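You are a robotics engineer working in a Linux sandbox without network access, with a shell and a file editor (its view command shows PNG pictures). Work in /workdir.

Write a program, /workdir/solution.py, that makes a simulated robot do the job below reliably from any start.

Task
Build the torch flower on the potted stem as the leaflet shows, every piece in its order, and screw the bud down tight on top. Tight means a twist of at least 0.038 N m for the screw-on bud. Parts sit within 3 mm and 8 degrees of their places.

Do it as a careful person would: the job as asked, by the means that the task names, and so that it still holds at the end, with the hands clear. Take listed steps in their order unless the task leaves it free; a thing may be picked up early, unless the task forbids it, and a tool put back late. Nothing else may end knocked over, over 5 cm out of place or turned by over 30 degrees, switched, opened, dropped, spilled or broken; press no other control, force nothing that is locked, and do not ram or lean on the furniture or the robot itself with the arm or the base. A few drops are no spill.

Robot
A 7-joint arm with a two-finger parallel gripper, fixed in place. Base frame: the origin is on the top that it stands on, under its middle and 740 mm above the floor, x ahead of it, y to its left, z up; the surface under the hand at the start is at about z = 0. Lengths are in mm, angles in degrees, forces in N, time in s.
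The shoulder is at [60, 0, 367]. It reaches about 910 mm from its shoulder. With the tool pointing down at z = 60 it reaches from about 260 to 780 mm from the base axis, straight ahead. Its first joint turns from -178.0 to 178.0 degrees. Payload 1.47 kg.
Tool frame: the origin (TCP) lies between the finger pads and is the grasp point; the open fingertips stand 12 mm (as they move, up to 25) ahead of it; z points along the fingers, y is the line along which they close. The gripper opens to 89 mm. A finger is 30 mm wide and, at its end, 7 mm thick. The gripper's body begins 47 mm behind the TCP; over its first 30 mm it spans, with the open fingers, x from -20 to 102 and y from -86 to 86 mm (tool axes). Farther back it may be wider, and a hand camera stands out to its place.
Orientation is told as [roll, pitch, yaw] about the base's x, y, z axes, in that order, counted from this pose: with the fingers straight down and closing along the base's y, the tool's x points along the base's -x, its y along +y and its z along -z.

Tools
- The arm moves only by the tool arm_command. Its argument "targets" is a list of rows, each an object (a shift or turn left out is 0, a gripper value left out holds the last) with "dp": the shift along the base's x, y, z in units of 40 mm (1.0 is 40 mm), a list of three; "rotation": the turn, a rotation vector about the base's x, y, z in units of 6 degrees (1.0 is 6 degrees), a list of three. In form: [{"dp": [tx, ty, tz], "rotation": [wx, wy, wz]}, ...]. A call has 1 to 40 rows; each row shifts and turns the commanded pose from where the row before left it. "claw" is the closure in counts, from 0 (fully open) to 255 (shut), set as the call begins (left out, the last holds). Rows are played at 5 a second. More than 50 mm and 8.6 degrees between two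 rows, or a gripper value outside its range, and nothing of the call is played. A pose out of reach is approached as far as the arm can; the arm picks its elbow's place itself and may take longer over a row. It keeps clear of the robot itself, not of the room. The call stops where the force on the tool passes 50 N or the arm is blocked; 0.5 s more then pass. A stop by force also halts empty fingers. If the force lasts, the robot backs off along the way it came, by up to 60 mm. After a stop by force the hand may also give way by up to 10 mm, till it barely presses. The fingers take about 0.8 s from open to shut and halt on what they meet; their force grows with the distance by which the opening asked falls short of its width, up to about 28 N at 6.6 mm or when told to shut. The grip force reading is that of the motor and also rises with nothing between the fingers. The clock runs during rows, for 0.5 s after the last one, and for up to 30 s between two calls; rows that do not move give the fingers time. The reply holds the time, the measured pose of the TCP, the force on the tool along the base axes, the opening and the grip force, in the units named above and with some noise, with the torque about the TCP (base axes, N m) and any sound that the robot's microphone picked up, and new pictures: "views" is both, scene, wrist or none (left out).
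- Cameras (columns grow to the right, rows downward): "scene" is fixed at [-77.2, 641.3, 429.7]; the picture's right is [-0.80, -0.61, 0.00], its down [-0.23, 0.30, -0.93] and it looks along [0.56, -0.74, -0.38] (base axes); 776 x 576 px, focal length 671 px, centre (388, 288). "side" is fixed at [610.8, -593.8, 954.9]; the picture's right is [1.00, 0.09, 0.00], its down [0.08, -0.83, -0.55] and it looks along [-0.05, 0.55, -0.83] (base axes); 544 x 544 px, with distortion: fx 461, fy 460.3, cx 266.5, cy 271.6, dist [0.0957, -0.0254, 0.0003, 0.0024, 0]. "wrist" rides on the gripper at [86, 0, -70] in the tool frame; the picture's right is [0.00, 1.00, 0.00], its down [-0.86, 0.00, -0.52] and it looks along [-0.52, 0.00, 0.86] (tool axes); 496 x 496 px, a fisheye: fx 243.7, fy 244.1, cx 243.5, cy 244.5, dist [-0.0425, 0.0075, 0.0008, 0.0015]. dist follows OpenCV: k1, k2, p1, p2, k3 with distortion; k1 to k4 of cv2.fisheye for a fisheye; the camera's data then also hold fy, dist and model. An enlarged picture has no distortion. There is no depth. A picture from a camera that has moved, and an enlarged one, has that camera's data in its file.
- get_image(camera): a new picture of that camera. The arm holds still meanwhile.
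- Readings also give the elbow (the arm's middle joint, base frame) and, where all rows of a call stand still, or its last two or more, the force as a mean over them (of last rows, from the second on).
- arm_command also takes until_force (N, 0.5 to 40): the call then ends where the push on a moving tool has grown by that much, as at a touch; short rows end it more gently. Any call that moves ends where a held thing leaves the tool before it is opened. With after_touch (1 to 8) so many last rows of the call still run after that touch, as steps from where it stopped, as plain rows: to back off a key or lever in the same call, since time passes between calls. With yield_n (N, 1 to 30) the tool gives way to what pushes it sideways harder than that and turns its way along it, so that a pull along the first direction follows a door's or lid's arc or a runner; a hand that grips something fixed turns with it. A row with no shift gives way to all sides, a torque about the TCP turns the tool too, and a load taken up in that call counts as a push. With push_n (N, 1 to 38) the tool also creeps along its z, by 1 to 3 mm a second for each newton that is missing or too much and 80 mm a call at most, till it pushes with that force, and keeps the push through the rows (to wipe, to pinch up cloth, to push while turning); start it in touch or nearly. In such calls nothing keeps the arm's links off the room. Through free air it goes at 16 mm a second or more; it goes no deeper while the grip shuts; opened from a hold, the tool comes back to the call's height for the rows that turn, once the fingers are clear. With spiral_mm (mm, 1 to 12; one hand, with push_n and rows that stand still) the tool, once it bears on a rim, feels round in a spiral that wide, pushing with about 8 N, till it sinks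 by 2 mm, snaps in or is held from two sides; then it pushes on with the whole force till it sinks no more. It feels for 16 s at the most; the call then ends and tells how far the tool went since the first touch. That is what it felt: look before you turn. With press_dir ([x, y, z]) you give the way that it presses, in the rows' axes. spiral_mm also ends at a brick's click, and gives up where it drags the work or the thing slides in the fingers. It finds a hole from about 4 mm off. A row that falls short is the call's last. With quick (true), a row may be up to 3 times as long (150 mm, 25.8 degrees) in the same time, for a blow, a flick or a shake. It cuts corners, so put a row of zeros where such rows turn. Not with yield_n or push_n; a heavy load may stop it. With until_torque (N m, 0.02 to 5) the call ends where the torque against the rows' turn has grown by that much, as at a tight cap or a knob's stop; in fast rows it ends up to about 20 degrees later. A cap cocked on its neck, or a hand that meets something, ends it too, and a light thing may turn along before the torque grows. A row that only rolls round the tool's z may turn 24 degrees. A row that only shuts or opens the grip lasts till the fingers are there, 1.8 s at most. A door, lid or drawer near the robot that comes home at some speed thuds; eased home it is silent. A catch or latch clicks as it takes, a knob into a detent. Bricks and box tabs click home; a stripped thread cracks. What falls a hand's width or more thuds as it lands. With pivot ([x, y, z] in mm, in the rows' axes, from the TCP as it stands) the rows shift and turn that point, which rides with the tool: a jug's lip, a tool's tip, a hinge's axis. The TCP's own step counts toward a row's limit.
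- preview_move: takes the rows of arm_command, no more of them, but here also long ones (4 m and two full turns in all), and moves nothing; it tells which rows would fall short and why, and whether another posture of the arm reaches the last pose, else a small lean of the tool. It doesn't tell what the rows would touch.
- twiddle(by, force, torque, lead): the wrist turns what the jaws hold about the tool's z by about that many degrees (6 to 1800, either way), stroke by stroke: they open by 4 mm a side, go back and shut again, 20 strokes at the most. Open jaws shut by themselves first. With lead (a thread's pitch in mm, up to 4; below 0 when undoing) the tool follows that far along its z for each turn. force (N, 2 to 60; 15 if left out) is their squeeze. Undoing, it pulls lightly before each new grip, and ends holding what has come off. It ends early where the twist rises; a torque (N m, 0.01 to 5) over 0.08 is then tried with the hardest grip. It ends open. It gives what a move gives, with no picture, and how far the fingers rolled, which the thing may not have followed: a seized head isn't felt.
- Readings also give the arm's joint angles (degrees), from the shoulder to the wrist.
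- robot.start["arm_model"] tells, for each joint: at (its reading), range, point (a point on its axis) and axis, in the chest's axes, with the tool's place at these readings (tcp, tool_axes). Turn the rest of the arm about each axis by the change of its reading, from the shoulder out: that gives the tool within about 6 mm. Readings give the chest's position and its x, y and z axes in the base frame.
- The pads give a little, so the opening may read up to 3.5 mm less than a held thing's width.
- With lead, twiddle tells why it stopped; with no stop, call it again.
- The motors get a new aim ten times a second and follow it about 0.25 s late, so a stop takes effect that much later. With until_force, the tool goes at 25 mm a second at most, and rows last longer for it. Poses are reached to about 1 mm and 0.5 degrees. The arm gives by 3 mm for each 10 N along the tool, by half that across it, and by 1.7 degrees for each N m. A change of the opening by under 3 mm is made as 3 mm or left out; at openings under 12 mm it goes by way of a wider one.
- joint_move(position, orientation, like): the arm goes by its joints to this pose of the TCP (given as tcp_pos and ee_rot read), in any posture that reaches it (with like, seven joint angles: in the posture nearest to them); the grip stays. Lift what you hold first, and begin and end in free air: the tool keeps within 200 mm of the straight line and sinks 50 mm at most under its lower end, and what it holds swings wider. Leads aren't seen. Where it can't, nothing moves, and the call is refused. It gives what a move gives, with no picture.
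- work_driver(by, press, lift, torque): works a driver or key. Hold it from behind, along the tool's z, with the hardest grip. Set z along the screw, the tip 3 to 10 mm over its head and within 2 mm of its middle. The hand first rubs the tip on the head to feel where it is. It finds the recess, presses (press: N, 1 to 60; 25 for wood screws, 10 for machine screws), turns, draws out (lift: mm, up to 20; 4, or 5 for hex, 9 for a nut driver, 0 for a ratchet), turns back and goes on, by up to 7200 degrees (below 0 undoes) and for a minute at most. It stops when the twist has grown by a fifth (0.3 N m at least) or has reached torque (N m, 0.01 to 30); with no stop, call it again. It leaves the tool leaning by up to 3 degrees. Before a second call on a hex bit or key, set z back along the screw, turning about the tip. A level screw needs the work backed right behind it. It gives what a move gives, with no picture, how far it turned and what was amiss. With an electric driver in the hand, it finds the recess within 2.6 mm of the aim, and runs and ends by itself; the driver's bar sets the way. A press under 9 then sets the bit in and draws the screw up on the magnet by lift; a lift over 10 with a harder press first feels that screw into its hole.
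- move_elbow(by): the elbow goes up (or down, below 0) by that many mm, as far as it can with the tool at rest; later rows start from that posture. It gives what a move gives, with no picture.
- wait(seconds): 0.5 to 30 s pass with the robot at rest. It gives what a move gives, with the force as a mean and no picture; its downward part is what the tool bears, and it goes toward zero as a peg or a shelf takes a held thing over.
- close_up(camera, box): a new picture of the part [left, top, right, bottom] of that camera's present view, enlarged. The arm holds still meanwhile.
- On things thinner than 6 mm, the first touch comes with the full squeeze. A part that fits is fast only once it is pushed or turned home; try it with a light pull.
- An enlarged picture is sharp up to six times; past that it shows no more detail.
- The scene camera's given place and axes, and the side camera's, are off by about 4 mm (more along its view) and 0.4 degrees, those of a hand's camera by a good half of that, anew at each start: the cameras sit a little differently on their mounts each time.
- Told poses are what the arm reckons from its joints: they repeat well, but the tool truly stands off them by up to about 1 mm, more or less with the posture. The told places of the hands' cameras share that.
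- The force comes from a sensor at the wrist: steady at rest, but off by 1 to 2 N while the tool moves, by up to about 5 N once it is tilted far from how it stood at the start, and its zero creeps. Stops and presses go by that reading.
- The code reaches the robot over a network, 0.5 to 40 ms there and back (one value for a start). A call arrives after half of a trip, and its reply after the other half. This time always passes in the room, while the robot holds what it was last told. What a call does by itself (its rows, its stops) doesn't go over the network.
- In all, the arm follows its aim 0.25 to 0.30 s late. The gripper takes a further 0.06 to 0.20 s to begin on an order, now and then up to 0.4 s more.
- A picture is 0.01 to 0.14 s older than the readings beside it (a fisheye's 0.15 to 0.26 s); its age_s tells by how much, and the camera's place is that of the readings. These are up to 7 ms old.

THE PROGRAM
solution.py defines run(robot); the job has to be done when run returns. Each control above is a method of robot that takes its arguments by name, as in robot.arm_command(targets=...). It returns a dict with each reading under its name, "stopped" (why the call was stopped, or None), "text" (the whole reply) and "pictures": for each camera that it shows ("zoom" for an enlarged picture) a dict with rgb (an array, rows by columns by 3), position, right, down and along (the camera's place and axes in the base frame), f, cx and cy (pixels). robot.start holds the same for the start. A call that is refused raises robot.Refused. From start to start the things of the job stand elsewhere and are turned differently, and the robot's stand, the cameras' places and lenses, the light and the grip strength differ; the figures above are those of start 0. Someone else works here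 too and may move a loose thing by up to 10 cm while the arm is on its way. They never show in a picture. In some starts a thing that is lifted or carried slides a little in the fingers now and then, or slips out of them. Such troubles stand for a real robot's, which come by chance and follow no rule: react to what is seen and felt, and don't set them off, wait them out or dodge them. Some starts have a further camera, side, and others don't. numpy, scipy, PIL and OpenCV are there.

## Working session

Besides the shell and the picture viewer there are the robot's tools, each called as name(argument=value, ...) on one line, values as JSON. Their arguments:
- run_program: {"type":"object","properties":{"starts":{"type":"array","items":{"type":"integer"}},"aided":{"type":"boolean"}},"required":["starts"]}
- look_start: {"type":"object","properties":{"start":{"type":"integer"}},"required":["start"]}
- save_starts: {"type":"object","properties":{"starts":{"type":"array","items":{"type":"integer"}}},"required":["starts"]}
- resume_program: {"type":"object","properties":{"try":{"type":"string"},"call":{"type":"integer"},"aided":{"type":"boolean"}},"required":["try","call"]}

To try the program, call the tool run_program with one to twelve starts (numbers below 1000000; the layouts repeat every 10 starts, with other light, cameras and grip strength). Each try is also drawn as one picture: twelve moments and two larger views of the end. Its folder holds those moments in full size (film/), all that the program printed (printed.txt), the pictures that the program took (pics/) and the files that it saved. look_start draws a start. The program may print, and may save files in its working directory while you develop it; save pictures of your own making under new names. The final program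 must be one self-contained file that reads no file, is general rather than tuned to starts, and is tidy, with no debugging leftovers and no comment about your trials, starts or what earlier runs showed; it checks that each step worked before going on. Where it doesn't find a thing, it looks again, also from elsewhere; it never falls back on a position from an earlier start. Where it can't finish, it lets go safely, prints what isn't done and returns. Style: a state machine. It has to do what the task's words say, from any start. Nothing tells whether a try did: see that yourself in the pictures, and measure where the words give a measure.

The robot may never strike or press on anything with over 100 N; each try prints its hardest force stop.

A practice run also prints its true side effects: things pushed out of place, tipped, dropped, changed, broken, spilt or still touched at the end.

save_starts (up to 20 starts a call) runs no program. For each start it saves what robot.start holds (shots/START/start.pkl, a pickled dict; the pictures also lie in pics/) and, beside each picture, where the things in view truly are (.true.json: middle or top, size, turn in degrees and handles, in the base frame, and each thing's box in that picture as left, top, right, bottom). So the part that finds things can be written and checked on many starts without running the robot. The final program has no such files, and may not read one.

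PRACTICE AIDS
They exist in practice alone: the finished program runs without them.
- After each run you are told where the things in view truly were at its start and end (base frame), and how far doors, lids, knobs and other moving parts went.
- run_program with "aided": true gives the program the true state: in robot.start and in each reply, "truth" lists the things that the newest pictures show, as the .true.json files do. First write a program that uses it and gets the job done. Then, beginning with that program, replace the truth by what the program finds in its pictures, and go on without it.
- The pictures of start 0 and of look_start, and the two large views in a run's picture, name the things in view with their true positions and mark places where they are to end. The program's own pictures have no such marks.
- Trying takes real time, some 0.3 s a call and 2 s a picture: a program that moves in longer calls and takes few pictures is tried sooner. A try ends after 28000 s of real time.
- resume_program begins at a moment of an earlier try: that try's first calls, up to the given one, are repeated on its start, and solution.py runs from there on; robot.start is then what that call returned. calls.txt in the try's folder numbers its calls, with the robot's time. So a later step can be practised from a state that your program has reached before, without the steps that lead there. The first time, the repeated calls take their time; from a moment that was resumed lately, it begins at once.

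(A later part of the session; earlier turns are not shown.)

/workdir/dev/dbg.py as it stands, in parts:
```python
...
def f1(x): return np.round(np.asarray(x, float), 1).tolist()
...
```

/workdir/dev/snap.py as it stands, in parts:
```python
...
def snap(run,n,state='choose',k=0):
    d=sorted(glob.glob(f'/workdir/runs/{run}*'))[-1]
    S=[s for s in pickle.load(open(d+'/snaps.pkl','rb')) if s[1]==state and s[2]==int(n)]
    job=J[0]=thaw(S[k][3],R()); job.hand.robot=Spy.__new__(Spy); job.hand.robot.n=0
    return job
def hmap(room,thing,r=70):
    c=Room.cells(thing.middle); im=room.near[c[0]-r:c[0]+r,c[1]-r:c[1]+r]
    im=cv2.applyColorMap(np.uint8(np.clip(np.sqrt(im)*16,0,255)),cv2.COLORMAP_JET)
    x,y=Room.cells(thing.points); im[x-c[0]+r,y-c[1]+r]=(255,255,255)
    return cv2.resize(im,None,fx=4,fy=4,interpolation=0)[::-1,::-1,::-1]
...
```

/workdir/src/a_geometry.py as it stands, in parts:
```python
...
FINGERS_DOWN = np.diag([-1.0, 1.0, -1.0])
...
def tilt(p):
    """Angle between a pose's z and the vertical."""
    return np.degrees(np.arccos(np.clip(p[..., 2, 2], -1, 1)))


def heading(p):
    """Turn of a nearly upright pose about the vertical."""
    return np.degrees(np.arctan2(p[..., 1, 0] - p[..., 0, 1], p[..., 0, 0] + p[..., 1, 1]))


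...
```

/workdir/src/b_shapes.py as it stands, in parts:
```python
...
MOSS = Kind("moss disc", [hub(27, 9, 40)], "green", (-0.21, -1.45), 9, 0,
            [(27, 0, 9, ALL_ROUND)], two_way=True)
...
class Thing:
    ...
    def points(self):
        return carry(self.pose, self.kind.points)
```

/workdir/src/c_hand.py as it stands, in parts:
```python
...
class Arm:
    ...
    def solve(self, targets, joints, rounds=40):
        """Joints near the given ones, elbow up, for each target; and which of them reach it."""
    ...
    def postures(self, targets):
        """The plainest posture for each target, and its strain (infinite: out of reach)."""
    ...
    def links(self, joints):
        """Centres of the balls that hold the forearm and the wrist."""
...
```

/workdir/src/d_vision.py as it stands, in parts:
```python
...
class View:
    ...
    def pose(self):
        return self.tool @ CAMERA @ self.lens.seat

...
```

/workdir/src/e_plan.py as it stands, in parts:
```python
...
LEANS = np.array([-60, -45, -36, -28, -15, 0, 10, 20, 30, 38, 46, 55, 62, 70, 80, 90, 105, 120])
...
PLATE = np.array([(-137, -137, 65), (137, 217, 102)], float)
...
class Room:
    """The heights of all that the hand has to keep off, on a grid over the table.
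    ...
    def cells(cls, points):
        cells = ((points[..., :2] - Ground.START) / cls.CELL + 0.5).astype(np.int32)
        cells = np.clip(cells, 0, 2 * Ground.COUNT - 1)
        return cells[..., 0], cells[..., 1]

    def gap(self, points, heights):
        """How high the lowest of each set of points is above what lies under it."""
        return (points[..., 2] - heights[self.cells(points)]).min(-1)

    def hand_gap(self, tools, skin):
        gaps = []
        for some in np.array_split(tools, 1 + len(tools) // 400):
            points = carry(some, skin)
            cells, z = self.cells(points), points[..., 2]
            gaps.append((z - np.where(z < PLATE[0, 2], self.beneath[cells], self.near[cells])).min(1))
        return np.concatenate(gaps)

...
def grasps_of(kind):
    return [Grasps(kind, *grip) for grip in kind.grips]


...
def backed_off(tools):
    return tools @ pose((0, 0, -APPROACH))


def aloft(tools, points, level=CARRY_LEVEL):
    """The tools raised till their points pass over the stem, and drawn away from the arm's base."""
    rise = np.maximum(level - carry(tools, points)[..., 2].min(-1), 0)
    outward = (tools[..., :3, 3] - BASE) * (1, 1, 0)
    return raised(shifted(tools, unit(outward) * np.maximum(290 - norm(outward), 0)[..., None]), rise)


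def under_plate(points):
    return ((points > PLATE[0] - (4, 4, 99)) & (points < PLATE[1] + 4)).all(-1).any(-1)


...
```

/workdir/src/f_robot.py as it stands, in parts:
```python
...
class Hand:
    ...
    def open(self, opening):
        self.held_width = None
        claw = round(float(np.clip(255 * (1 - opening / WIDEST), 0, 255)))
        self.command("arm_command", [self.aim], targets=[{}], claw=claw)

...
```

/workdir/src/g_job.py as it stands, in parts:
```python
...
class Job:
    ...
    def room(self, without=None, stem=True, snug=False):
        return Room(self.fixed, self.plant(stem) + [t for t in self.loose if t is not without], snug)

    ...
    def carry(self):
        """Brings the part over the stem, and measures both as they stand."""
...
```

run_program(starts=[68,69,60], aided=true)

```text
start 68: the program ran to its end; ended at 252 s after 261 calls; force stops 0; side effects: none; picture: runs/030_start68/film.png
truly, at the start (base frame, mm): weighted stem pot middle [417.0, 282.0, 118.0], turned 7.0 degrees; moss disc middle [55.0, 235.0, 23.0], turned 0.0 degrees; ribbon bow middle [257.0, 329.0, 14.0], turned -37.0 degrees; leaf pair middle [75.0, 440.0, 26.0], turned 0.0 degrees; stem sleeve middle [189.0, 417.0, 26.0], turned 148.0 degrees; leaf pair middle [75.0, 375.0, 26.0], turned 0.0 degrees; stem sleeve middle [258.0, 239.0, 8.0], turned 101.0 degrees; calyx middle [137.0, 305.0, 24.0], turned 0.0 degrees; large whorl middle [726.0, 418.0, 26.0], turned 0.0 degrees; medium whorl middle [509.0, 405.0, 18.0], turned 7.0 degrees; small whorl middle [735.0, 285.0, 29.0], turned 0.0 degrees; wide petal cup middle [625.0, 310.0, 35.0], turned 0.0 degrees; medium petal cup middle [575.0, 234.0, 35.0], turned -81.0 degrees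; narrow petal cup middle [717.0, 165.0, 16.0], turned -8.0 degrees; screw-on bud middle [267.0, 414.0, 12.0], turned -123.0 degrees
truly, at the end (base frame, mm): weighted stem pot middle [417.0, 282.0, 118.0], turned 7.0 degrees; moss disc middle [55.0, 235.0, 23.0], turned 0.0 degrees; ribbon bow middle [257.0, 329.0, 14.0], turned -37.0 degrees; leaf pair middle [75.0, 440.0, 26.0], turned 0.0 degrees; stem sleeve middle [189.0, 417.0, 26.0], turned 148.0 degrees; leaf pair middle [75.0, 375.0, 26.0], turned 0.0 degrees; stem sleeve middle [258.0, 239.0, 8.0], turned 101.0 degrees; calyx middle [137.0, 305.0, 24.0], turned 0.0 degrees; large whorl middle [726.0, 418.0, 26.0], turned 0.0 degrees; medium whorl middle [509.0, 405.0, 18.0], turned 7.0 degrees; small whorl middle [735.0, 285.0, 29.0], turned 0.0 degrees; wide petal cup middle [625.0, 310.0, 35.0], turned 0.0 degrees; medium petal cup middle [575.0, 234.0, 35.0], turned -81.0 degrees; narrow petal cup middle [717.0, 165.0, 16.0], turned -8.0 degrees; screw-on bud middle [267.0, 414.0, 12.0], turned -123.0 degrees; yellow t-shirt middle [-218.0, 319.0, 35.0], its own corners (two of the hem, then the upper outer ends) [[-243.0, 378.0, 1.0], [-196.0, 328.0, 1.0], [-230.0, 215.0, 2.0], [-258.0, 294.0, 1.0]], the middle of its top edge [-239.0, 303.0, 77.0], 17% lying open
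Not done: moss disc, ribbon bow, leaf pair, stem sleeve, leaf pair, stem sleeve, calyx, large whorl, medium whorl, small whorl, wide petal cup, medium petal cup, narrow petal cup, screw-on bud. Stopped at the moss disc: it could not be put on the stem.
0:survey choose search choose search choose search choose search choose search choose search choose search choose search choose search choose search choose search choose search choose give_up finish

start 69: the program ran to its end; ended at 1118 s after 827 calls; force stops 0; side effects: none; picture: runs/030_start69/film.png
truly, at the start (base frame, mm): weighted stem pot middle [341.0, -368.0, 118.0], turned 123.0 degrees; moss disc middle [684.0, -199.0, 23.0], turned 165.0 degrees; ribbon bow middle [419.0, -375.0, 6.0], turned -96.0 degrees; leaf pair middle [611.0, -391.0, 26.0], turned 165.0 degrees; stem sleeve middle [567.0, -428.0, 6.0], turned 165.0 degrees; leaf pair middle [590.0, -312.0, 26.0], turned -7.0 degrees; stem sleeve middle [518.0, -379.0, 26.0], turned -111.0 degrees; calyx middle [518.0, -117.0, 24.0], turned 148.0 degrees; large whorl middle [-26.0, -418.0, 26.0], turned 180.0 degrees; medium whorl middle [114.0, -423.0, 26.0], turned 180.0 degrees; small whorl middle [-35.0, -285.0, 29.0], turned 180.0 degrees; wide petal cup middle [61.0, -273.0, 35.0], turned -1.0 degrees; medium petal cup middle [140.0, -245.0, 35.0], turned -180.0 degrees; narrow petal cup middle [94.0, -158.0, 17.0], turned 146.0 degrees; screw-on bud middle [523.0, -229.0, 30.0], turned -35.0 degrees; torch flower leaflet middle [48.0, -598.0, 133.0], turned 179.0 degrees
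truly, at the end (base frame, mm): weighted stem pot middle [343.0, -369.0, 118.0], turned 121.0 degrees; moss disc middle [343.0, -370.0, 46.0], turned 133.0 degrees; ribbon bow middle [341.0, -370.0, 57.0], turned -92.0 degrees; leaf pair middle [342.0, -369.0, 101.0], turned 4.0 degrees; stem sleeve middle [343.0, -369.0, 85.0], turned 175.0 degrees; leaf pair middle [343.0, -369.0, 71.0], turned -85.0 degrees; stem sleeve middle [342.0, -369.0, 114.0], turned -2.0 degrees; calyx middle [341.0, -372.0, 128.0], turned -122.0 degrees; large whorl middle [339.0, -369.0, 142.0], turned 174.0 degrees; medium whorl middle [340.0, -370.0, 157.0], turned -160.0 degrees; small whorl middle [343.0, -369.0, 176.0], turned -90.0 degrees; wide petal cup middle [343.0, -369.0, 196.0], turned -63.0 degrees; medium petal cup middle [343.0, -369.0, 212.0], turned -162.0 degrees; narrow petal cup middle [342.0, -369.0, 227.0], turned -169.0 degrees; screw-on bud middle [343.0, -369.0, 254.0], turned -3.0 degrees; greenery board middle [600.0, -280.0, 13.0], turned 165.0 degrees
0:survey choose reach pick carry thread set_down search choose reach pick carry thread release inspect; 3:choose reach search choose reach pick carry thread release inspect; 13:choose reach pick carry thread release inspect screw regrip stroke regrip stroke regrip stroke regrip stroke regrip stroke regrip stroke regrip stroke regrip stroke regrip stroke regrip stroke regrip tighten regrip tighten inspect finish

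start 60: the program ran to its end; ended at 1060 s after 734 calls; force stops 0; side effects: none; picture: runs/030_start60/film.png
truly, at the start (base frame, mm): weighted stem pot middle [515.0, -67.0, 118.0], turned -132.0 degrees; moss disc middle [239.0, 92.0, 23.0], turned -37.0 degrees; ribbon bow middle [278.0, 160.0, 24.0], turned -37.0 degrees; leaf pair middle [425.0, 272.0, 17.0], turned -98.0 degrees; stem sleeve middle [413.0, 87.0, 26.0], turned -160.0 degrees; leaf pair middle [358.0, 188.0, 27.0], turned -40.0 degrees; stem sleeve middle [266.0, 298.0, 8.0], turned 90.0 degrees; calyx middle [334.0, 300.0, 24.0], turned 139.0 degrees; large whorl middle [815.0, -237.0, 26.0], turned -46.0 degrees; medium whorl middle [722.0, -132.0, 26.0], turned -46.0 degrees; small whorl middle [726.0, -336.0, 29.0], turned -46.0 degrees; wide petal cup middle [667.0, -239.0, 35.0], turned -46.0 degrees; medium petal cup middle [576.0, -237.0, 35.0], turned -46.0 degrees; narrow petal cup middle [551.0, -329.0, 17.0], turned -73.0 degrees; screw-on bud middle [451.0, 24.0, 12.0], turned -36.0 degrees; greenery board middle [347.0, 136.0, 13.0], turned -37.0 degrees
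truly, at the end (base frame, mm): weighted stem pot middle [517.0, -68.0, 118.0], turned -142.0 degrees; moss disc middle [517.0, -68.0, 46.0], turned -15.0 degrees; ribbon bow middle [516.0, -67.0, 57.0], turned 45.0 degrees; leaf pair middle [518.0, -68.0, 71.0], turned -136.0 degrees; stem sleeve middle [517.0, -67.0, 85.0], turned 65.0 degrees; leaf pair middle [517.0, -67.0, 101.0], turned 133.0 degrees; stem sleeve middle [517.0, -67.0, 114.0], turned 43.0 degrees; calyx middle [519.0, -69.0, 128.0], turned -29.0 degrees; large whorl middle [514.0, -68.0, 142.0], turned 177.0 degrees; medium whorl middle [517.0, -66.0, 157.0], turned 101.0 degrees; small whorl middle [517.0, -69.0, 176.0], turned 160.0 degrees; wide petal cup middle [517.0, -68.0, 196.0], turned 127.0 degrees; medium petal cup middle [517.0, -68.0, 212.0], turned -31.0 degrees; narrow petal cup middle [517.0, -69.0, 227.0], turned -70.0 degrees; screw-on bud middle [517.0, -68.0, 254.0], turned 66.0 degrees; greenery board middle [347.0, 136.0, 13.0], turned -37.0 degrees
0:survey choose reach pick carry thread release inspect; 13:choose reach pick set_down search choose reach pick carry thread release inspect screw regrip stroke regrip stroke regrip stroke regrip stroke regrip stroke regrip stroke regrip stroke regrip stroke regrip stroke regrip stroke regrip tighten regrip tighten regrip tighten inspect finish
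```

View /workdir/runs/030_start68/film.png

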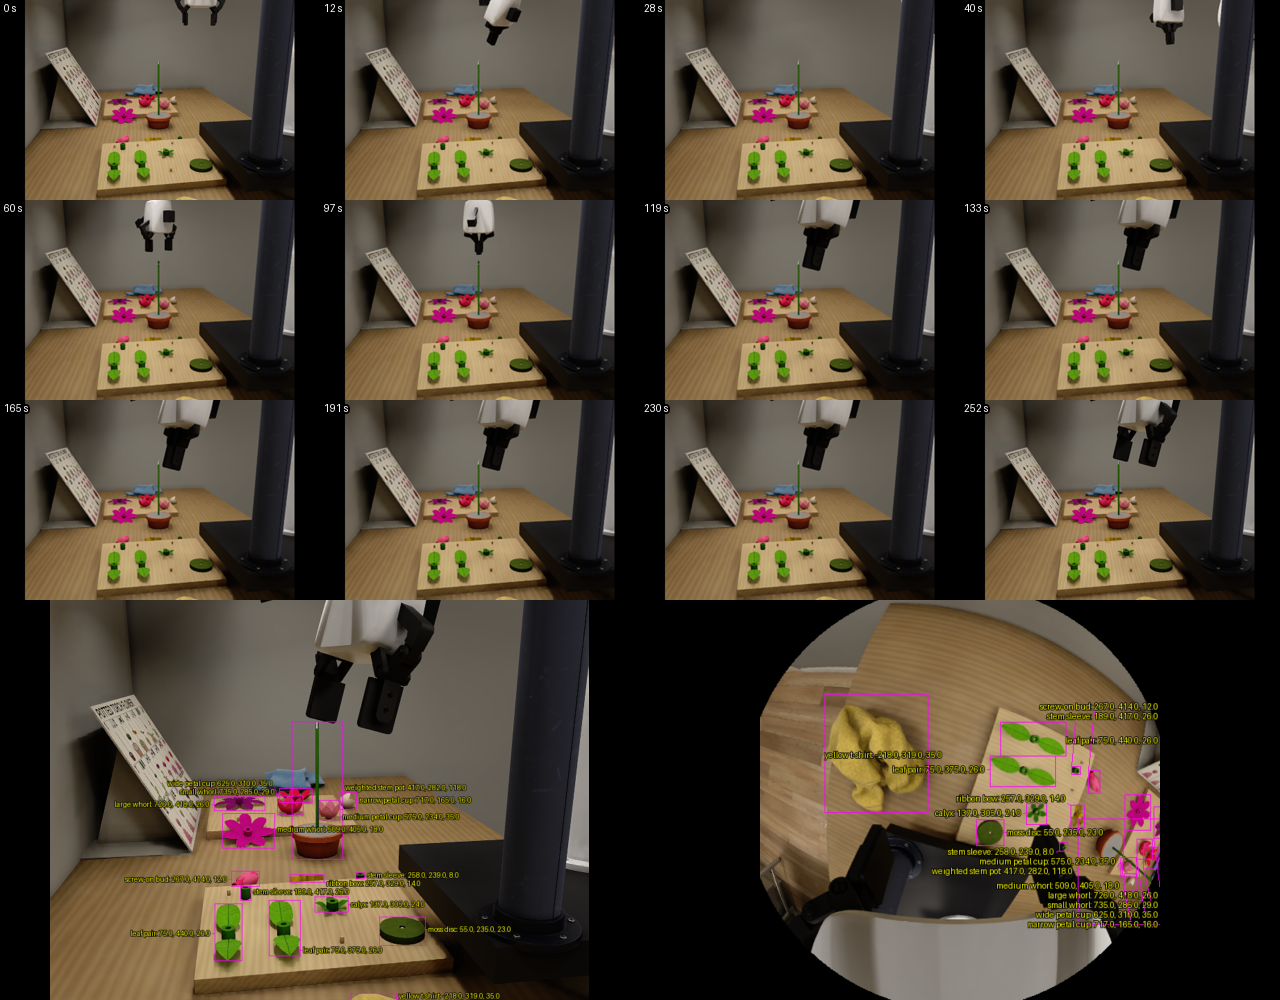

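```bash
cd /workdir && cat dev/t34.py && cat dev/snap.py && cat src/c_hand.py && grep -v "^   c" runs/030_start68/log.txt | head -40
```

```text
exec(open('/workdir/dev/snap.py').read())
for a in sys.argv[1:]:
    r,ns=a.split(':'); fixed=None
    for n in ns.split(','):
        job=snap(r,n); job.plan=None
        if fixed is None: refix(job,r); fixed=job.fixed
        job.fixed=fixed; t0=time.time(); s=job.choose(); print(r,s,f'{time.time()-t0:.0f}s', job.plan and round(180-tilt(job.plan.pick)))
exec(open('/workdir/dev/lib.py').read())
import os; os.chdir('/tmp'); exec(open('/workdir/dev/dbg.py').read()); LOG=sys.stdout; T0=time.time()
class R: n=0
def snap(run,n,state='choose',k=0):
    d=sorted(glob.glob(f'/workdir/runs/{run}*'))[-1]
    S=[s for s in pickle.load(open(d+'/snaps.pkl','rb')) if s[1]==state and s[2]==int(n)]
    job=J[0]=thaw(S[k][3],R()); job.hand.robot=Spy.__new__(Spy); job.hand.robot.n=0
    return job
def hmap(room,thing,r=70):
    c=Room.cells(thing.middle); im=room.near[c[0]-r:c[0]+r,c[1]-r:c[1]+r]
    im=cv2.applyColorMap(np.uint8(np.clip(np.sqrt(im)*16,0,255)),cv2.COLORMAP_JET)
    x,y=Room.cells(thing.points); im[x-c[0]+r,y-c[1]+r]=(255,255,255)
    return cv2.resize(im,None,fx=4,fy=4,interpolation=0)[::-1,::-1,::-1]
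def refix(job,run):
    L=Log(run); V=[]
    for i in range(1,L.n):
        if L.d['views'][i]['state']!='survey': break
        V.append(L[i])
    g=Ground([v for v in V if v.fisheye is not None]); job.state_name='survey'
    job.fixed=Room.fixtures(g.furniture(),g.boards([v for v in V if v.fisheye is None][:-6]),job.plant()+job.loose)

# ---------------------------------------------------------------------------------------------
# The hand and the arm.
# ---------------------------------------------------------------------------------------------

WIDEST = 88.9
CAMERA = pose((85.65, 0, -70.2), np.array([[0, 1, 0], [-0.85564, 0, -0.51757],
                                           [-0.51757, 0, 0.85564]]).T)
BODY_BOXES = np.array([
    [(-21, -52, -75), (29, 52, -47)], [(-30, -52, -110), (34, 52, -75)],
    [(-38, -52, -150), (38, 52, -110)], [(-57, -18, -121), (-30, 18, -79)],
    [(-42, -58, -175), (42, 58, -150)], [(-44, -44, -200), (44, 44, -175)],
    [(74, -20, -97), (97, 20, -70)], [(86, -20, -90), (103, 20, -64)],
    [(95, -20, -95), (109, 20, -72)], [(34, -12, -125), (58, 12, -103)],
    [(58, -12, -112), (80, 12, -90)]], float)


def tip_reach(opening):
    """How far the fingertips stand ahead of the TCP."""
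    return math.sqrt(55 ** 2 - (opening / 2 - 9) ** 2) - 29.9


def finger_boxes(opening, closing_to=None):
    """The room that the fingers take, on their way to a smaller opening if one is given."""
    closing_to = opening if closing_to is None else closing_to
    inner, outer, tip = closing_to / 2, opening / 2, max(tip_reach(opening), tip_reach(closing_to))
    one = np.array([[(-15, inner, tip - 45), (15, outer + 7, tip)],
                    [(-10, inner, tip - 45), (10, outer + 13, tip - 10)],
                    [(-18, inner + 2, tip - 58), (18, outer + 28, tip - 38)],
                    [(-18, inner + 2, tip - 85), (18, outer + 44, tip - 55)]])
    return np.concatenate([one, np.sort(one * [1, -1, 1], axis=1)])


def hand_boxes(opening, closing_to=None):
    return np.concatenate([finger_boxes(opening, closing_to), BODY_BOXES])


def box_skin(boxes, spacings):
    """Points on the faces of boxes."""
    found = []
    for (low, high), spacing in zip(boxes, spacings):
        points = lattice(*(np.linspace(a, b, int((b - a) / spacing) + 2) for a, b in zip(low, high)))
        found.append(points[(np.isclose(points, low) | np.isclose(points, high)).any(1)])
    return np.concatenate(found)


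def hand_skin(opening, closing_to=None):
    """Points on the hand, with a margin round all but the fingers' ends."""
    margins = np.array([0, 1, 3, 4] * 2 + [5] * len(BODY_BOXES))[:, None, None] * [[-1], [1]]
    return box_skin(hand_boxes(opening, closing_to) + margins,
                    [6, 9, 14, 18] * 2 + [20] * len(BODY_BOXES))


def box_gap(points, boxes):
    """Distance of points from the nearest box, negative inside."""
    gap = np.inf
    for low, high in boxes:
        beyond = np.maximum(low - points, points - high)
        gap = np.minimum(gap, norm(np.maximum(beyond, 0)) + np.minimum(beyond.max(-1), 0))
    return gap


def tool_axes(back, lean):
    """The tool with its camera away from the heading 'back', leaning the body towards it."""
    return turn(UP, back) @ turn(EY, lean) @ pose(axes=FINGERS_DOWN)


class Arm:
    """Kinematics for stacks of joint vectors (radians)."""

    def __init__(self, start):
        model, chest = start["arm_model"], np.array(start["chest position"])
        self.zero, self.limits = np.radians(model["at"]), np.radians(model["range"])
        self.points, self.axes = np.array(model["point"]) + chest, unit(model["axis"])
        self.tool = pose(np.array(model["tcp"]) + chest, squared_up(model["tool_axes"]))
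        self.shoulder = self.points[1]

    def forward(self, joints):
        """The tool's pose, and a point on each joint's axis with that axis."""
        spins = rotation((joints - self.zero)[..., None] * self.axes)
        links = pose(self.points - (spins @ self.points[..., None])[..., 0], spins)
        chain, points, axes = np.eye(4), [], []
        for i in range(7):
            chain = chain @ links[..., i, :, :]
            points.append(chain[..., :3, :3] @ self.points[i] + chain[..., :3, 3])
            axes.append(chain[..., :3, :3] @ self.axes[i])
        return chain @ self.tool, np.stack(points, -2), np.stack(axes, -2)

    def solve(self, targets, joints, rounds=40):
        """Joints near the given ones, elbow up, for each target; and which of them reach it."""
        joints = np.array(np.broadcast_to(joints, targets.shape[:-2] + (7,)))
        for n in range(rounds + 1):
            tool, points, axes = self.forward(joints)
            error = np.concatenate([(targets[..., :3, 3] - tool[..., :3, 3]) / 300, rotation_vector(
                targets[..., :3, :3] @ np.swapaxes(tool[..., :3, :3], -1, -2))], -1)
            if n == rounds:
                return joints, norm(error) < 0.003
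            levers = np.cross(axes, tool[..., None, :3, 3] - points) / 300
            columns = np.concatenate([levers, axes], -1)
            rows = np.swapaxes(columns, -1, -2)
            drift = -joints * [0, 0, 0.3, 0, 0, 0, 0] * (n < rounds - 8)
            left = error[..., None] - rows @ drift[..., None]
            step = drift + (columns @ np.linalg.solve(rows @ columns + 1e-3 * np.eye(6), left))[..., 0]
            step /= np.maximum(1, 2 * np.abs(step).max(-1, keepdims=True))
            joints = np.clip(joints + step, self.limits[:, 0] + 0.05, self.limits[:, 1] - 0.05)

    def bent_to(self, joints, place):
        """The posture with the same wrist that has the tool at a place."""
        for _ in range(15):
            tool, points, axes = self.forward(joints)
            levers = np.cross(axes, tool[:3, 3] - points).T * [1, 1, 0, 1, 0, 0, 0]
            joints = joints + np.clip(np.linalg.pinv(levers, 0.03) @ (place - tool[:3, 3]), -0.2, 0.2)
            joints = np.clip(joints, self.limits[:, 0] + 0.05, self.limits[:, 1] - 0.05)
        return joints

    def postures(self, targets):
        """The plainest posture for each target, and its strain (infinite: out of reach)."""
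        wrist = targets[..., :3, 3] - 247 * targets[..., :3, 2] - self.shoulder
        swing = np.arctan2(wrist[..., 1], wrist[..., 0])
        roll = np.radians(wrap(np.degrees(swing) - heading(targets @ pose(axes=FINGERS_DOWN)) - 180))
        seeds = np.tile([0, 0.2, 0, 1.9, 0, 1.0, 0], (4,) + swing.shape + (1,))
        seeds[..., 0], seeds[..., 6] = swing, np.clip(roll, -2.6, 2.6)
        seeds[1, ..., 5] = -0.5
        seeds[2:, ..., 4] = np.reshape([1.2, -1.2], (2,) + (1,) * swing.ndim)
        joints, reached = self.solve(np.broadcast_to(targets, (4,) + targets.shape), seeds)
        strain = np.where(reached & (np.abs(joints[..., 4]) < 1.8), self.strain(joints), np.inf)
        best = strain.argmin(0)
        return np.take_along_axis(joints, best[None, ..., None], 0)[0], strain.min(0)

    def strain(self, joints):
        """Grows near the joints' stops, with a swung elbow and with a stretched or folded arm."""
        spare = np.minimum(joints - self.limits[:, 0], self.limits[:, 1] - joints)
        return (np.sum(np.maximum(0, 1 - spare / 0.35), -1) * 2 + 2 * np.abs(joints[..., 2])
                + 0.3 * np.abs(joints[..., 4]) + 4 * np.maximum(0, 1 - joints[..., 3]) ** 2
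                + 4 * np.maximum(0, joints[..., 3] - 2.7))

    def links(self, joints):
        """Centres of the balls that hold the forearm and the wrist."""
        tool, points, _ = self.forward(joints)
        elbow, wrist, last = points[..., 3, :], points[..., 5, :], tool[..., :3, 3]
        balls = [elbow + share * (wrist - elbow) for share in np.linspace(0, 1, 7)]
        balls += [last - depth * tool[..., :3, 2] for depth in (205, 245)]
        return np.stack(balls + [(wrist + balls[-1]) / 2, (wrist + balls[-2]) / 2], -2)

SURVEY 0 moss disc real 0s
  fit#0 pot 0.87 moved [6.2, 0.2, -0.0] 0.0deg err[1.2, -1.8]
  fit#1 pot 0.04 moved [0.2, 0.6, -0.0] 0.0deg err[-600.8, -485.4]
  fit#2 pot 0.04 moved [-1.1, 1.9, 0.0] 0.0deg err[-686.1, -860.1]
  fit#3 pot 0.05 moved [-1.1, -3.5, 0.0] 0.0deg err[-418.1, -497.5]
  fit#4 stem 0.95 moved [0.0, 0.0, 0.0] 0.0deg err[-1.5, -0.0]
  fit#5 stem 0.93 moved [0.1, 0.0, -0.0] 0.0deg err[-1.4, -0.0]
  fit#6 stem 0.94 moved [-0.0, -0.0, -0.0] 0.0deg err[-1.6, -0.1]
  found leaf pair 0.97 [74.4, 439.8, 25.3] err[-0.6, -0.2, -0.7] tilt 0.1/0 yawerr -0.0 2.1s
  found leaf pair 0.96 [74.5, 374.8, 25.5] err[-0.5, -0.2, -0.5] tilt 0.2/0 yawerr -0.1 0.6s
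  found large whorl 0.99 [722.8, 418.0, 24.9] err[-3.2, -0.0, -1.1] tilt 0.0/0 yawerr 0.3 4.0s
  found medium whorl 0.99 [505.0, 404.5, 17.0] err[-4.0, -0.5, -1.0] tilt 25.4/25  0.7s
  found small whorl 0.97 [734.1, 284.8, 28.5] err[-0.9, -0.2, -0.5] tilt 0.1/0 yawerr 0.5 1.1s
  found wide petal cup 0.97 [623.9, 309.5, 34.1] err[-1.1, -0.5, -0.9] tilt 0.4/0 yawerr 0.9 1.1s
  found ribbon bow 0.90 [255.3, 326.9, 14.5] err[-1.7, -2.1, 0.5] tilt 21.8/22  5.4s
  found medium petal cup 0.88 [574.4, 234.0, 34.0] err[-0.6, -0.0, -1.0] tilt 1.1/0 yawerr 1.5 3.5s
  found screw-on bud 0.86 [266.7, 413.7, 11.8] err[-0.3, -0.3, -0.2] tilt 87.0/88  1.0s
  found moss disc 0.84 [54.3, 234.7, 22.2] err[-0.7, -0.3, -0.8] tilt 0.8/0  2.0s
  found narrow petal cup 0.82 [713.9, 165.3, 18.3] err[-3.1, 0.3, 2.3] tilt 69.3/70  7.0s
  found calyx 0.97 [134.5, 304.9, 23.9] err[-2.5, -0.1, -0.1] tilt 0.2/0 yawerr 1.1 1.8s
  found stem sleeve 0.99 [188.5, 416.7, 25.8] err[-0.5, -0.3, -0.2] tilt 0.1/0  0.4s
  found stem sleeve 0.95 [257.2, 238.7, 8.3] err[-0.8, -0.3, 0.3] tilt 0.1/0  0.3s
  lens [-2.4, 3.3, 0.2] [0.01, -0.02] pot [415.5, 281.9]
CHOOSE 0 moss disc real 104s
SEARCH 0 moss disc real 112s
  found moss disc 0.94 [54.5, 234.5, 21.1] err[-0.5, -0.5, -1.9] tilt 0.2/0  0.2s
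CHOOSE 0 moss disc real 121s
SEARCH 0 moss disc real 126s
  found moss disc 0.94 [54.4, 234.4, 21.1] err[-0.6, -0.6, -1.9] tilt 0.2/0  0.2s
CHOOSE 0 moss disc real 131s
SEARCH 0 moss disc real 136s
  found moss disc 0.93 [54.5, 234.2, 21.1] err[-0.5, -0.8, -1.9] tilt 0.2/0  0.2s
CHOOSE 0 moss disc real 144s
SEARCH 0 moss disc real 148s
  found moss disc 0.92 [54.6, 234.4, 21.2] err[-0.4, -0.6, -1.8] tilt 0.2/0  0.2s
CHOOSE 0 moss disc real 156s
SEARCH 0 moss disc real 160s
  found moss disc 0.93 [54.6, 234.4, 21.3] err[-0.4, -0.6, -1.7] tilt 0.2/0  0.2s
CHOOSE 0 moss disc real 167s
SEARCH 0 moss disc real 171s
```

```bash
cd /workdir && cat > dev/t42.py <<'E'
exec(open('/workdir/dev/snap.py').read())
job=snap('030_start68',0); job.state_name='x'
thing=[t for t in job.loose if t.kind is MOSS][0]; room=job.room(thing); arm=job.hand.arm
for g in grasps_of(MOSS):
    picks=thing.pose@g.poses; gaps=room.hand_gap(picks,g.skin); ok=(gaps>0.6)&(tilt(picks)>100)
    print(len(picks),ok.sum(), np.unique(g.leans[ok],return_counts=True))
    P=picks[ok]; ways=np.round(P[:,:3,1:3].reshape(-1,6)*8); i=np.unique(ways,axis=0,return_index=True)[1]; P=P[i]; le=g.leans[ok][i]
    hov=backed_off(P); highs=aloft(hov,g.skin)
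    over,strain=arm.postures(highs)
    for k in range(len(P)):
        j=over[k]; out=[]
        for step in [highs[k]+s*(hov[k]-highs[k]) for s in (.33,.67,1)]+[P[k]]:
            h=j; j,r=arm.solve(step,h,14); out.append((int(r),round(float(np.abs(j-h).max()),1),int(room.gap(arm.links(j),room.widest))))
        print(le[k],round(heading(P[k]@pose(axes=FINGERS_DOWN))),round(float(strain[k]),1),out,[int(room.gap(carry(hov[k]+s*(highs[k]-hov[k]),g.skin),room.near)) for s in (0,.25,.5,.75)],under_plate(thing.points[::5]+(hov[k]-P[k])[:3,3]))
E
python dev/t42.py 2>&1 | tail -70
```

```text
15288 20 (array([46, 55, 62]), array([6, 6, 8]))
62 83 inf [(0, 0.2, 278), (0, 0.2, 204), (0, 0.2, 131), (0, 0.1, 110)] [16, 71, 126, 181] False
46 83 inf [(0, 0.2, 330), (0, 0.2, 258), (0, 0.2, 189), (0, 0.1, 158)] [34, 86, 139, 191] False
55 83 inf [(0, 0.2, 302), (0, 0.2, 229), (0, 0.2, 158), (0, 0.1, 132)] [29, 82, 136, 190] False
62 97 inf [(0, 0.2, 278), (0, 0.2, 203), (0, 0.2, 131), (0, 0.1, 109)] [14, 68, 123, 178] False
46 98 inf [(0, 0.2, 329), (0, 0.2, 258), (0, 0.2, 189), (0, 0.1, 157)] [34, 86, 139, 191] False
55 97 inf [(0, 0.2, 302), (0, 0.2, 229), (0, 0.2, 158), (0, 0.1, 132)] [29, 82, 136, 190] False
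62 68 1.7 [(0, 0.2, 277), (0, 0.2, 202), (0, 0.2, 129), (0, 0.1, 107)] [12, 67, 123, 178] False
```

```bash
cd /workdir && cat > dev/t42.py <<'E'
exec(open('/workdir/dev/snap.py').read())
job=snap('030_start68',0); job.state_name='x'
thing=[t for t in job.loose if t.kind is MOSS][0]; room=job.room(thing); arm=job.hand.arm
cv2.imwrite('/workdir/v/a.png',hmap(room,thing,90)[...,::-1])
print(Room.CELL, MOSS.grips, np.unique(job.fixed))
for g in grasps_of(MOSS):
    picks=thing.pose@g.poses; gaps=room.hand_gap(picks,g.skin)
    for l in LEANS:
        m=(g.leans==l)
        if not m.any(): print(l,'none'); continue
        i=np.flatnonzero(m)[gaps[m].argmax()]
        p=carry(picks[i],g.skin); c=room.cells(p); z=p[:,2]; d=z-np.where(z<PLATE[0,2],room.beneath[c],room.near[c]); k=d.argmin()
        print(l,m.sum(),round(gaps[i],1),round(heading(picks[i]@pose(axes=FINGERS_DOWN))),f1(picks[i,:3,3]),f1(p[k]),f1(g.skin[k]))
E
python dev/t42.py 2>&1 | tail -70; sed -n 1,207p src/b_shapes.py
```

```text
2.0 [(27, 0, 9, array([  0,  15,  30,  45,  60,  75,  90, 105, 120, 135, 150, 165, 180, 195, 210, 225, 240, 255, 270, 285, 300, 315, 330, 345]))] [   0.   18.   85.  102.  420.  900. 1000.]
-60 888 -34.0 -38 [41.4, 244.3, 31.5] [-64.7, 294.9, -34.0] [114.0, -25.0, -67.0]
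-45 888 -15.7 -97 [54.6, 238.3, 47.4] [79.3, 364.6, 15.7] [114.0, 8.3, -67.0]
-36 888 -0.9 -97 [55.2, 242.8, 44.1] [15.6, 247.3, 17.1] [15.0, -40.0, 22.1]
-28 864 -2.5 -97 [55.5, 245.0, 42.2] [16.4, 253.2, 15.5] [15.0, -40.0, 22.1]
-15 864 -2.0 -97 [56.3, 250.8, 41.3] [17.9, 264.9, 16.0] [15.0, -40.0, 22.1]
0 720 -27.8 -97 [55.6, 245.5, 35.4] [78.4, 220.9, 74.2] [-21.0, 26.0, -38.9]
10 720 -24.8 98 [52.5, 247.6, 33.3] [-26.2, 221.9, 77.2] [22.0, 81.0, -41.6]
20 888 -4.2 83 [56.5, 252.4, 39.8] [17.8, 264.3, 13.8] [-15.0, 40.0, 22.1]
30 888 -1.8 83 [54.8, 239.5, 43.0] [15.6, 246.8, 16.2] [-15.0, 40.0, 22.1]
38 888 -1.1 83 [55.3, 243.6, 43.8] [15.6, 247.2, 16.9] [-15.0, 40.0, 22.1]
46 888 2.9 83 [54.7, 238.8, 47.3] [14.5, 238.7, 20.9] [-15.0, 40.0, 22.1]
55 888 3.1 83 [55.2, 242.6, 46.4] [14.5, 238.6, 21.1] [-15.0, 40.0, 22.1]
62 888 3.2 83 [55.5, 245.5, 45.2] [14.5, 238.5, 21.2] [-15.0, 40.0, 22.1]
70 816 -9.1 82 [55.4, 244.4, 41.9] [78.8, 366.0, 22.3] [-62.0, -7.7, -108.7]
80 816 -30.6 82 [54.9, 239.8, 38.4] [64.6, 375.0, 0.8] [-62.0, 7.7, -126.0]
90 792 -42.2 8 [72.6, 237.0, 37.3] [149.5, 224.9, -24.2] [-62.0, -23.0, -74.0]
105 816 -68.0 -36 [67.4, 224.6, 33.3] [139.4, 200.1, -50.0] [-62.0, 23.0, -91.3]
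120 888 -116.8 -36 [65.8, 225.8, 31.1] [210.3, 197.3, -98.8] [-47.0, 63.0, -180.0]

# ---------------------------------------------------------------------------------------------
# The kit.  A part's frame has its origin under the hub, z along the bore, x through a petal.
# ---------------------------------------------------------------------------------------------

BORE, THREAD_PITCH = 3.6, 1.0
SOIL, STEM_TOP, POT_RADIUS = 42.0, 237.0, 46.0
BOARD_TOP, BOARD_SIZES = 18.0, ((244, 280), (270, 300))


class Mesh:
    """A surface made of tubes: grids of points whose rings are closed."""

    def __init__(self, tubes):
        quads, edges, neighbours = [], [], []
        vertex_count = quad_count = 0
        for tube in tubes:
            rings, around = tube.shape[:2]
            v = np.arange(rings * around).reshape(rings, around) + vertex_count
            q = np.arange((rings - 1) * around).reshape(rings - 1, around) + quad_count
            w = np.roll(v, -1, 1)
            quads.append(np.dstack([v[:-1], w[:-1], w[1:], v[1:]]).reshape(-1, 4))
            for edge, beside in (((w[:-1], w[1:]), 1), ((v[1:], w[1:]), 0)):
                edges.append(np.dstack(edge).reshape(-1, 2))
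                neighbours.append(np.dstack([q, np.roll(q, -1, beside)]).reshape(-1, 2))
            vertex_count += v.size
            quad_count += q.size
        self.vertices = np.concatenate([tube.reshape(-1, 3) for tube in tubes])
        self.quads, self.edges, self.neighbours = map(np.concatenate, (quads, edges, neighbours))

    def surface(self, spacing):
        """Points that cover the surface evenly."""
        found = []
        for a, b, c, d in self.vertices[self.quads]:
            s, t = (np.linspace(0, 1, int(max(norm(e), norm(f)) * 1.5 / spacing) + 2)
                    for e, f in ((b - a, c - d), (d - a, c - b)))
            s, t = s[:, None, None], t[:, None]
            found.append(((a + s * (b - a)) * (1 - t) + (d + s * (c - d)) * t).reshape(-1, 3))
        found = np.concatenate(found)
        return found[np.unique(np.round(found / spacing), axis=0, return_index=True)[1]]


def spline(knots, count):
    return CubicSpline(np.linspace(0, 1, len(knots)), knots)(np.linspace(0, 1, count))


def revolved(profile, sides=24):
    radius, z = np.array(profile, float).T[..., None]
    angle = np.linspace(0, 2 * np.pi, sides, endpoint=False)
    return np.dstack([radius * np.cos(angle), radius * np.sin(angle), z + 0 * angle])


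def hub(radius, height, sides=24):
    return revolved([(BORE, 0), (radius, 0), (radius, height), (BORE, height), (BORE, 0)], sides)


def petals(count, radii, heights, half_widths, bend, curl):
    """A ring of thin petals; bend wraps them round the axis and curl lifts their edges."""
    r, z, w = spline(np.c_[radii, heights, half_widths + [0]], 11).T[..., None]
    y = w * np.array([-1, -0.5, 0, 0.5, 1, 0.5, 0, -0.5])
    lift = curl * y * y / 100 + np.minimum(w, 1) * 0.15 * np.array([0, 1, 1, 1, 0, -1, -1, -1])
    arc = bend * y / r
    slope = unit(np.gradient(np.c_[r, z], axis=0))
    petal = np.dstack([r - y * np.sin(arc / 2) * np.sinc(arc / 2 / np.pi) - lift * slope[:, 1:],
                       y * np.sinc(arc / np.pi), z + lift * slope[:, :1]])
    return [petal @ turn(UP, 360 * k / count)[:3, :3].T for k in range(count)]


def ribbons(knots, count):
    """A band that stands on edge along a curve, and its mirror image."""
    line = spline(knots, count)
    side = unit(np.gradient(line, axis=0))[:, ::-1] * [0.15, -0.15]
    band = np.stack([np.c_[line + s * side, np.full(count, z)]
                     for s, z in ((1, 2.2), (1, 9.8), (-1, 9.8), (-1, 2.2))], 1)
    ends = band.mean(1, keepdims=True).repeat(4, 1)
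    band = np.concatenate([ends[:1], band, ends[-1:]])
    return [band, band * [-1, 1, 1]]


class Kind:
    """One sort of part.

    colour, tint: its colour family and its usual log chroma.
    rise:         what it adds to the height of the stack.
    folds:        how often it repeats in a turn (0: it is round).
    grips:        where the pads may bear: (half width, lowest z, highest z, headings of the hand).
    two_way:      it is the same after half a turn about its y.
    soft:         it gives in a grip.
    """

    def __init__(self, name, tubes, colour, tint=None, rise=0, folds=0, grips=(), two_way=False,
                 soft=False):
        self.name, self.colour, self.tint, self.rise = name, colour, tint, rise
        self.folds, self.grips, self.two_way, self.soft = folds, grips, two_way, soft
        self.mesh = Mesh(tubes)
        self.radius = norm(self.mesh.vertices[:, :2]).max()
        self.height = self.mesh.vertices[:, 2].max()
        self.middle = self.height / 2 * UP
        self.extent = norm(self.mesh.vertices - self.middle).max()
        self.cell = self.extent / 14
        self.points = self.mesh.surface(min(2.0, 0.7 * self.cell))

    def squeezed(self, along, opening):
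        """The same part as it looks between fingers that close along a direction."""
        if not self.soft:
            return self
        other, share = copy.copy(self), 1 - min(1, opening / (2 * self.grips[0][0]))
        other.mesh = copy.copy(self.mesh)
        other.mesh.vertices = self.mesh.vertices @ (np.eye(3) - share * np.outer(along, along))
        return other


ALL_ROUND = np.arange(0, 360, 15)

MOSS = Kind("moss disc", [hub(27, 9, 40)], "green", (-0.21, -1.45), 9, 0,
            [(27, 0, 9, ALL_ROUND)], two_way=True)
BOW = Kind("ribbon bow",
           [hub(7, 12), *ribbons([(3.1, -5.2), (11.4, -13.1), (15.9, -24.9)], 6),
            *ribbons([(6.5, 2.4), (14.9, 9.9), (22, 11.9), (30.4, 8), (32.9, 2), (31, -4.6),
                      (24.8, -6), (15.3, -3.6), (6, -1.1)], 17)],
           "yellow", (0.28, -1.8), 12, 1,
           [(33.2, 2.2, 9.8, np.array([90, 270])), (10.5, 2.2, 12, np.array([0, 180]))], two_way=True)
LEAVES = Kind("leaf pair",
              [hub(8, 14), *petals(2, [6.9, 20.3, 32.9, 46.1, 59.3, 72.3],
                                   [3.5, 7.9, 12, 15.7, 15.5, 12.8],
                                   [1.9, 12.2, 14.8, 13.8, 9.2], 0, -0.2)],
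              "green", (-0.51, -2.3), 14, 2, [(8, 0, 14, ALL_ROUND)])
SLEEVE = Kind("stem sleeve", [hub(6.85, 16)], "green", (-0.63, -1.9), 16, 0,
              [(6.85, 0, 16, ALL_ROUND)], two_way=True)
CALYX = Kind("calyx",
             [hub(8, 12), *petals(5, [7, 10.3, 14.2, 17.7, 20.6, 24.4],
                                  [1.7, 3.7, 5.8, 7.5, 7.8, 7.4],
                                  [1.1, 4.5, 5.9, 5.5, 3.9], 0.3, 0.8)],
             "green", (-0.64, -2.2), 12, 5, [(8, 0, 12, ALL_ROUND)])
LARGE_WHORL = Kind("large whorl",
                   [hub(8, 15), *petals(7, [7, 19, 29, 40.3, 50.7, 60.2],
                                        [2, 4, 6.2, 6.3, 4.9, 1.6],
                                        [3, 9.5, 12.5, 13.2, 10], 0.3, 1.2)],
                   "pink", (2.45, 2.1), 15, 7, [(8, 0, 15, ALL_ROUND)])
MEDIUM_WHORL = Kind("medium whorl",
                    [hub(8, 15), *petals(7, [7, 16, 25.4, 34.8, 43.5, 52.2],
                                         [2, 4.9, 7.2, 9.8, 12.1, 11.2],
                                         [3, 8, 11.5, 12.2, 9.6], 0.2, 0.6)],
                    "pink", (2.87, 2.4), 15, 7, [(8, 0, 15, ALL_ROUND)])
SMALL_WHORL = Kind("small whorl",
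                   [hub(8, 15), *petals(6, [7, 15.8, 24.5, 32.2, 37.8, 43.2],
                                        [2.1, 3.4, 7.6, 13.3, 19.1, 22.1],
                                        [3.1, 8.3, 11.5, 12.1, 9.5], 0.4, 1.6)],
                   "pink", (2.52, 1.14), 15, 6, [(8, 0, 15, ALL_ROUND)])
WIDE_CUP = Kind("wide petal cup",
                [hub(8, 15), *petals(6, [7, 16.2, 22.8, 25.5, 27, 29.5],
                                     [2.3, 5.5, 12.3, 18.3, 25.6, 33.1],
                                     [4, 11, 14, 14.1, 10.4], 0.8, 0.1)],
                "pink", (1.73, 0.78), 15, 6, [(26.7, 17, 28, np.arange(0, 360, 60))], soft=True)
MEDIUM_CUP = Kind("medium petal cup",
                  [hub(8, 15), *petals(6, [7, 13.9, 19.2, 21.7, 22.9, 25.3],
                                       [2.3, 5.2, 11.8, 18.5, 26.1, 34.1],
                                       [4, 9.3, 12.8, 12.2, 8.8], 0.9, -0.2)],
                  "pink", (0.65, 0.12), 15, 6, [(22.7, 17, 28, np.arange(0, 360, 60))], soft=True)
NARROW_CUP = Kind("narrow petal cup",
                  [hub(8, 15), *petals(5, [7, 12.8, 16.5, 18.1, 18.9, 20.8],
                                       [2.1, 5.3, 12.2, 18.9, 26.1, 34.1],
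                                       [5, 10.1, 12.5, 12.3, 8.7], 1, -0.3)],
                  "beige", (0.17, -0.24), 15, 5, [(20, 17, 28, np.arange(18, 360, 36))], soft=True)
BUD = Kind("screw-on bud",
           [revolved([(0, 8), (3, 8), (3, 0), (7.5, 0), *zip(
               spline([7.5, 12.3, 12.9, 13, 11.3, 6.8, 0], 13), np.linspace(11.7, 56.8, 13))])],
           "pink", (1.0, 0.33), 0, 0, [(13.2, 20, 38, ALL_ROUND)])

POT = Kind("pot", [revolved([(0, 0), (36.6, 0), (41.9, 31.9), (POT_RADIUS, 31.9), (POT_RADIUS, 41),
                             (44.1, SOIL), (0, SOIL)], 40)], "clay")


def stem_above(low):
    shaft = [(3, z) for z in np.linspace(low, STEM_TOP - 2.1, 12)]
    return Kind("stem", [revolved([(0, low), *shaft, (1.8, STEM_TOP), (0, STEM_TOP)])], "stem")


def board_top(halves):
    corners = np.array([(1, 1), (-1, 1), (-1, -1), (1, -1)]) * halves
    rim = np.linspace(corners, np.roll(corners, -1, 0), 20, endpoint=False, axis=1).reshape(-1, 2)
    rings = [np.c_[(1 - abs(s)) * rim, np.full(len(rim), BOARD_TOP + s / 20)] for s in np.linspace(1, -1, 15)]
    return Kind("board", [np.array(rings)], "wood")


STEM = stem_above(SOIL)

# The leaflet: the pieces from the soil up, each with its turn about the stem from the bow's.
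LEAFLET = [(MOSS, 0), (BOW, 0), (LEAVES, 0), (SLEEVE, 0), (LEAVES, 90), (SLEEVE, 0), (CALYX, 0),
           (LARGE_WHORL, 28.6), (MEDIUM_WHORL, 3), (SMALL_WHORL, 55.5), (WIDE_CUP, 23.5),
           (MEDIUM_CUP, 47), (NARROW_CUP, 26), (BUD, 0)]


class Thing:
    """A part and where it is."""

    def __init__(self, kind, where):
        self.kind, self.pose = kind, where

    @property
    def middle(self):
        return carry(self.pose, self.kind.middle[None])[0]

    @property
    def points(self):
        return carry(self.pose, self.kind.points)
```

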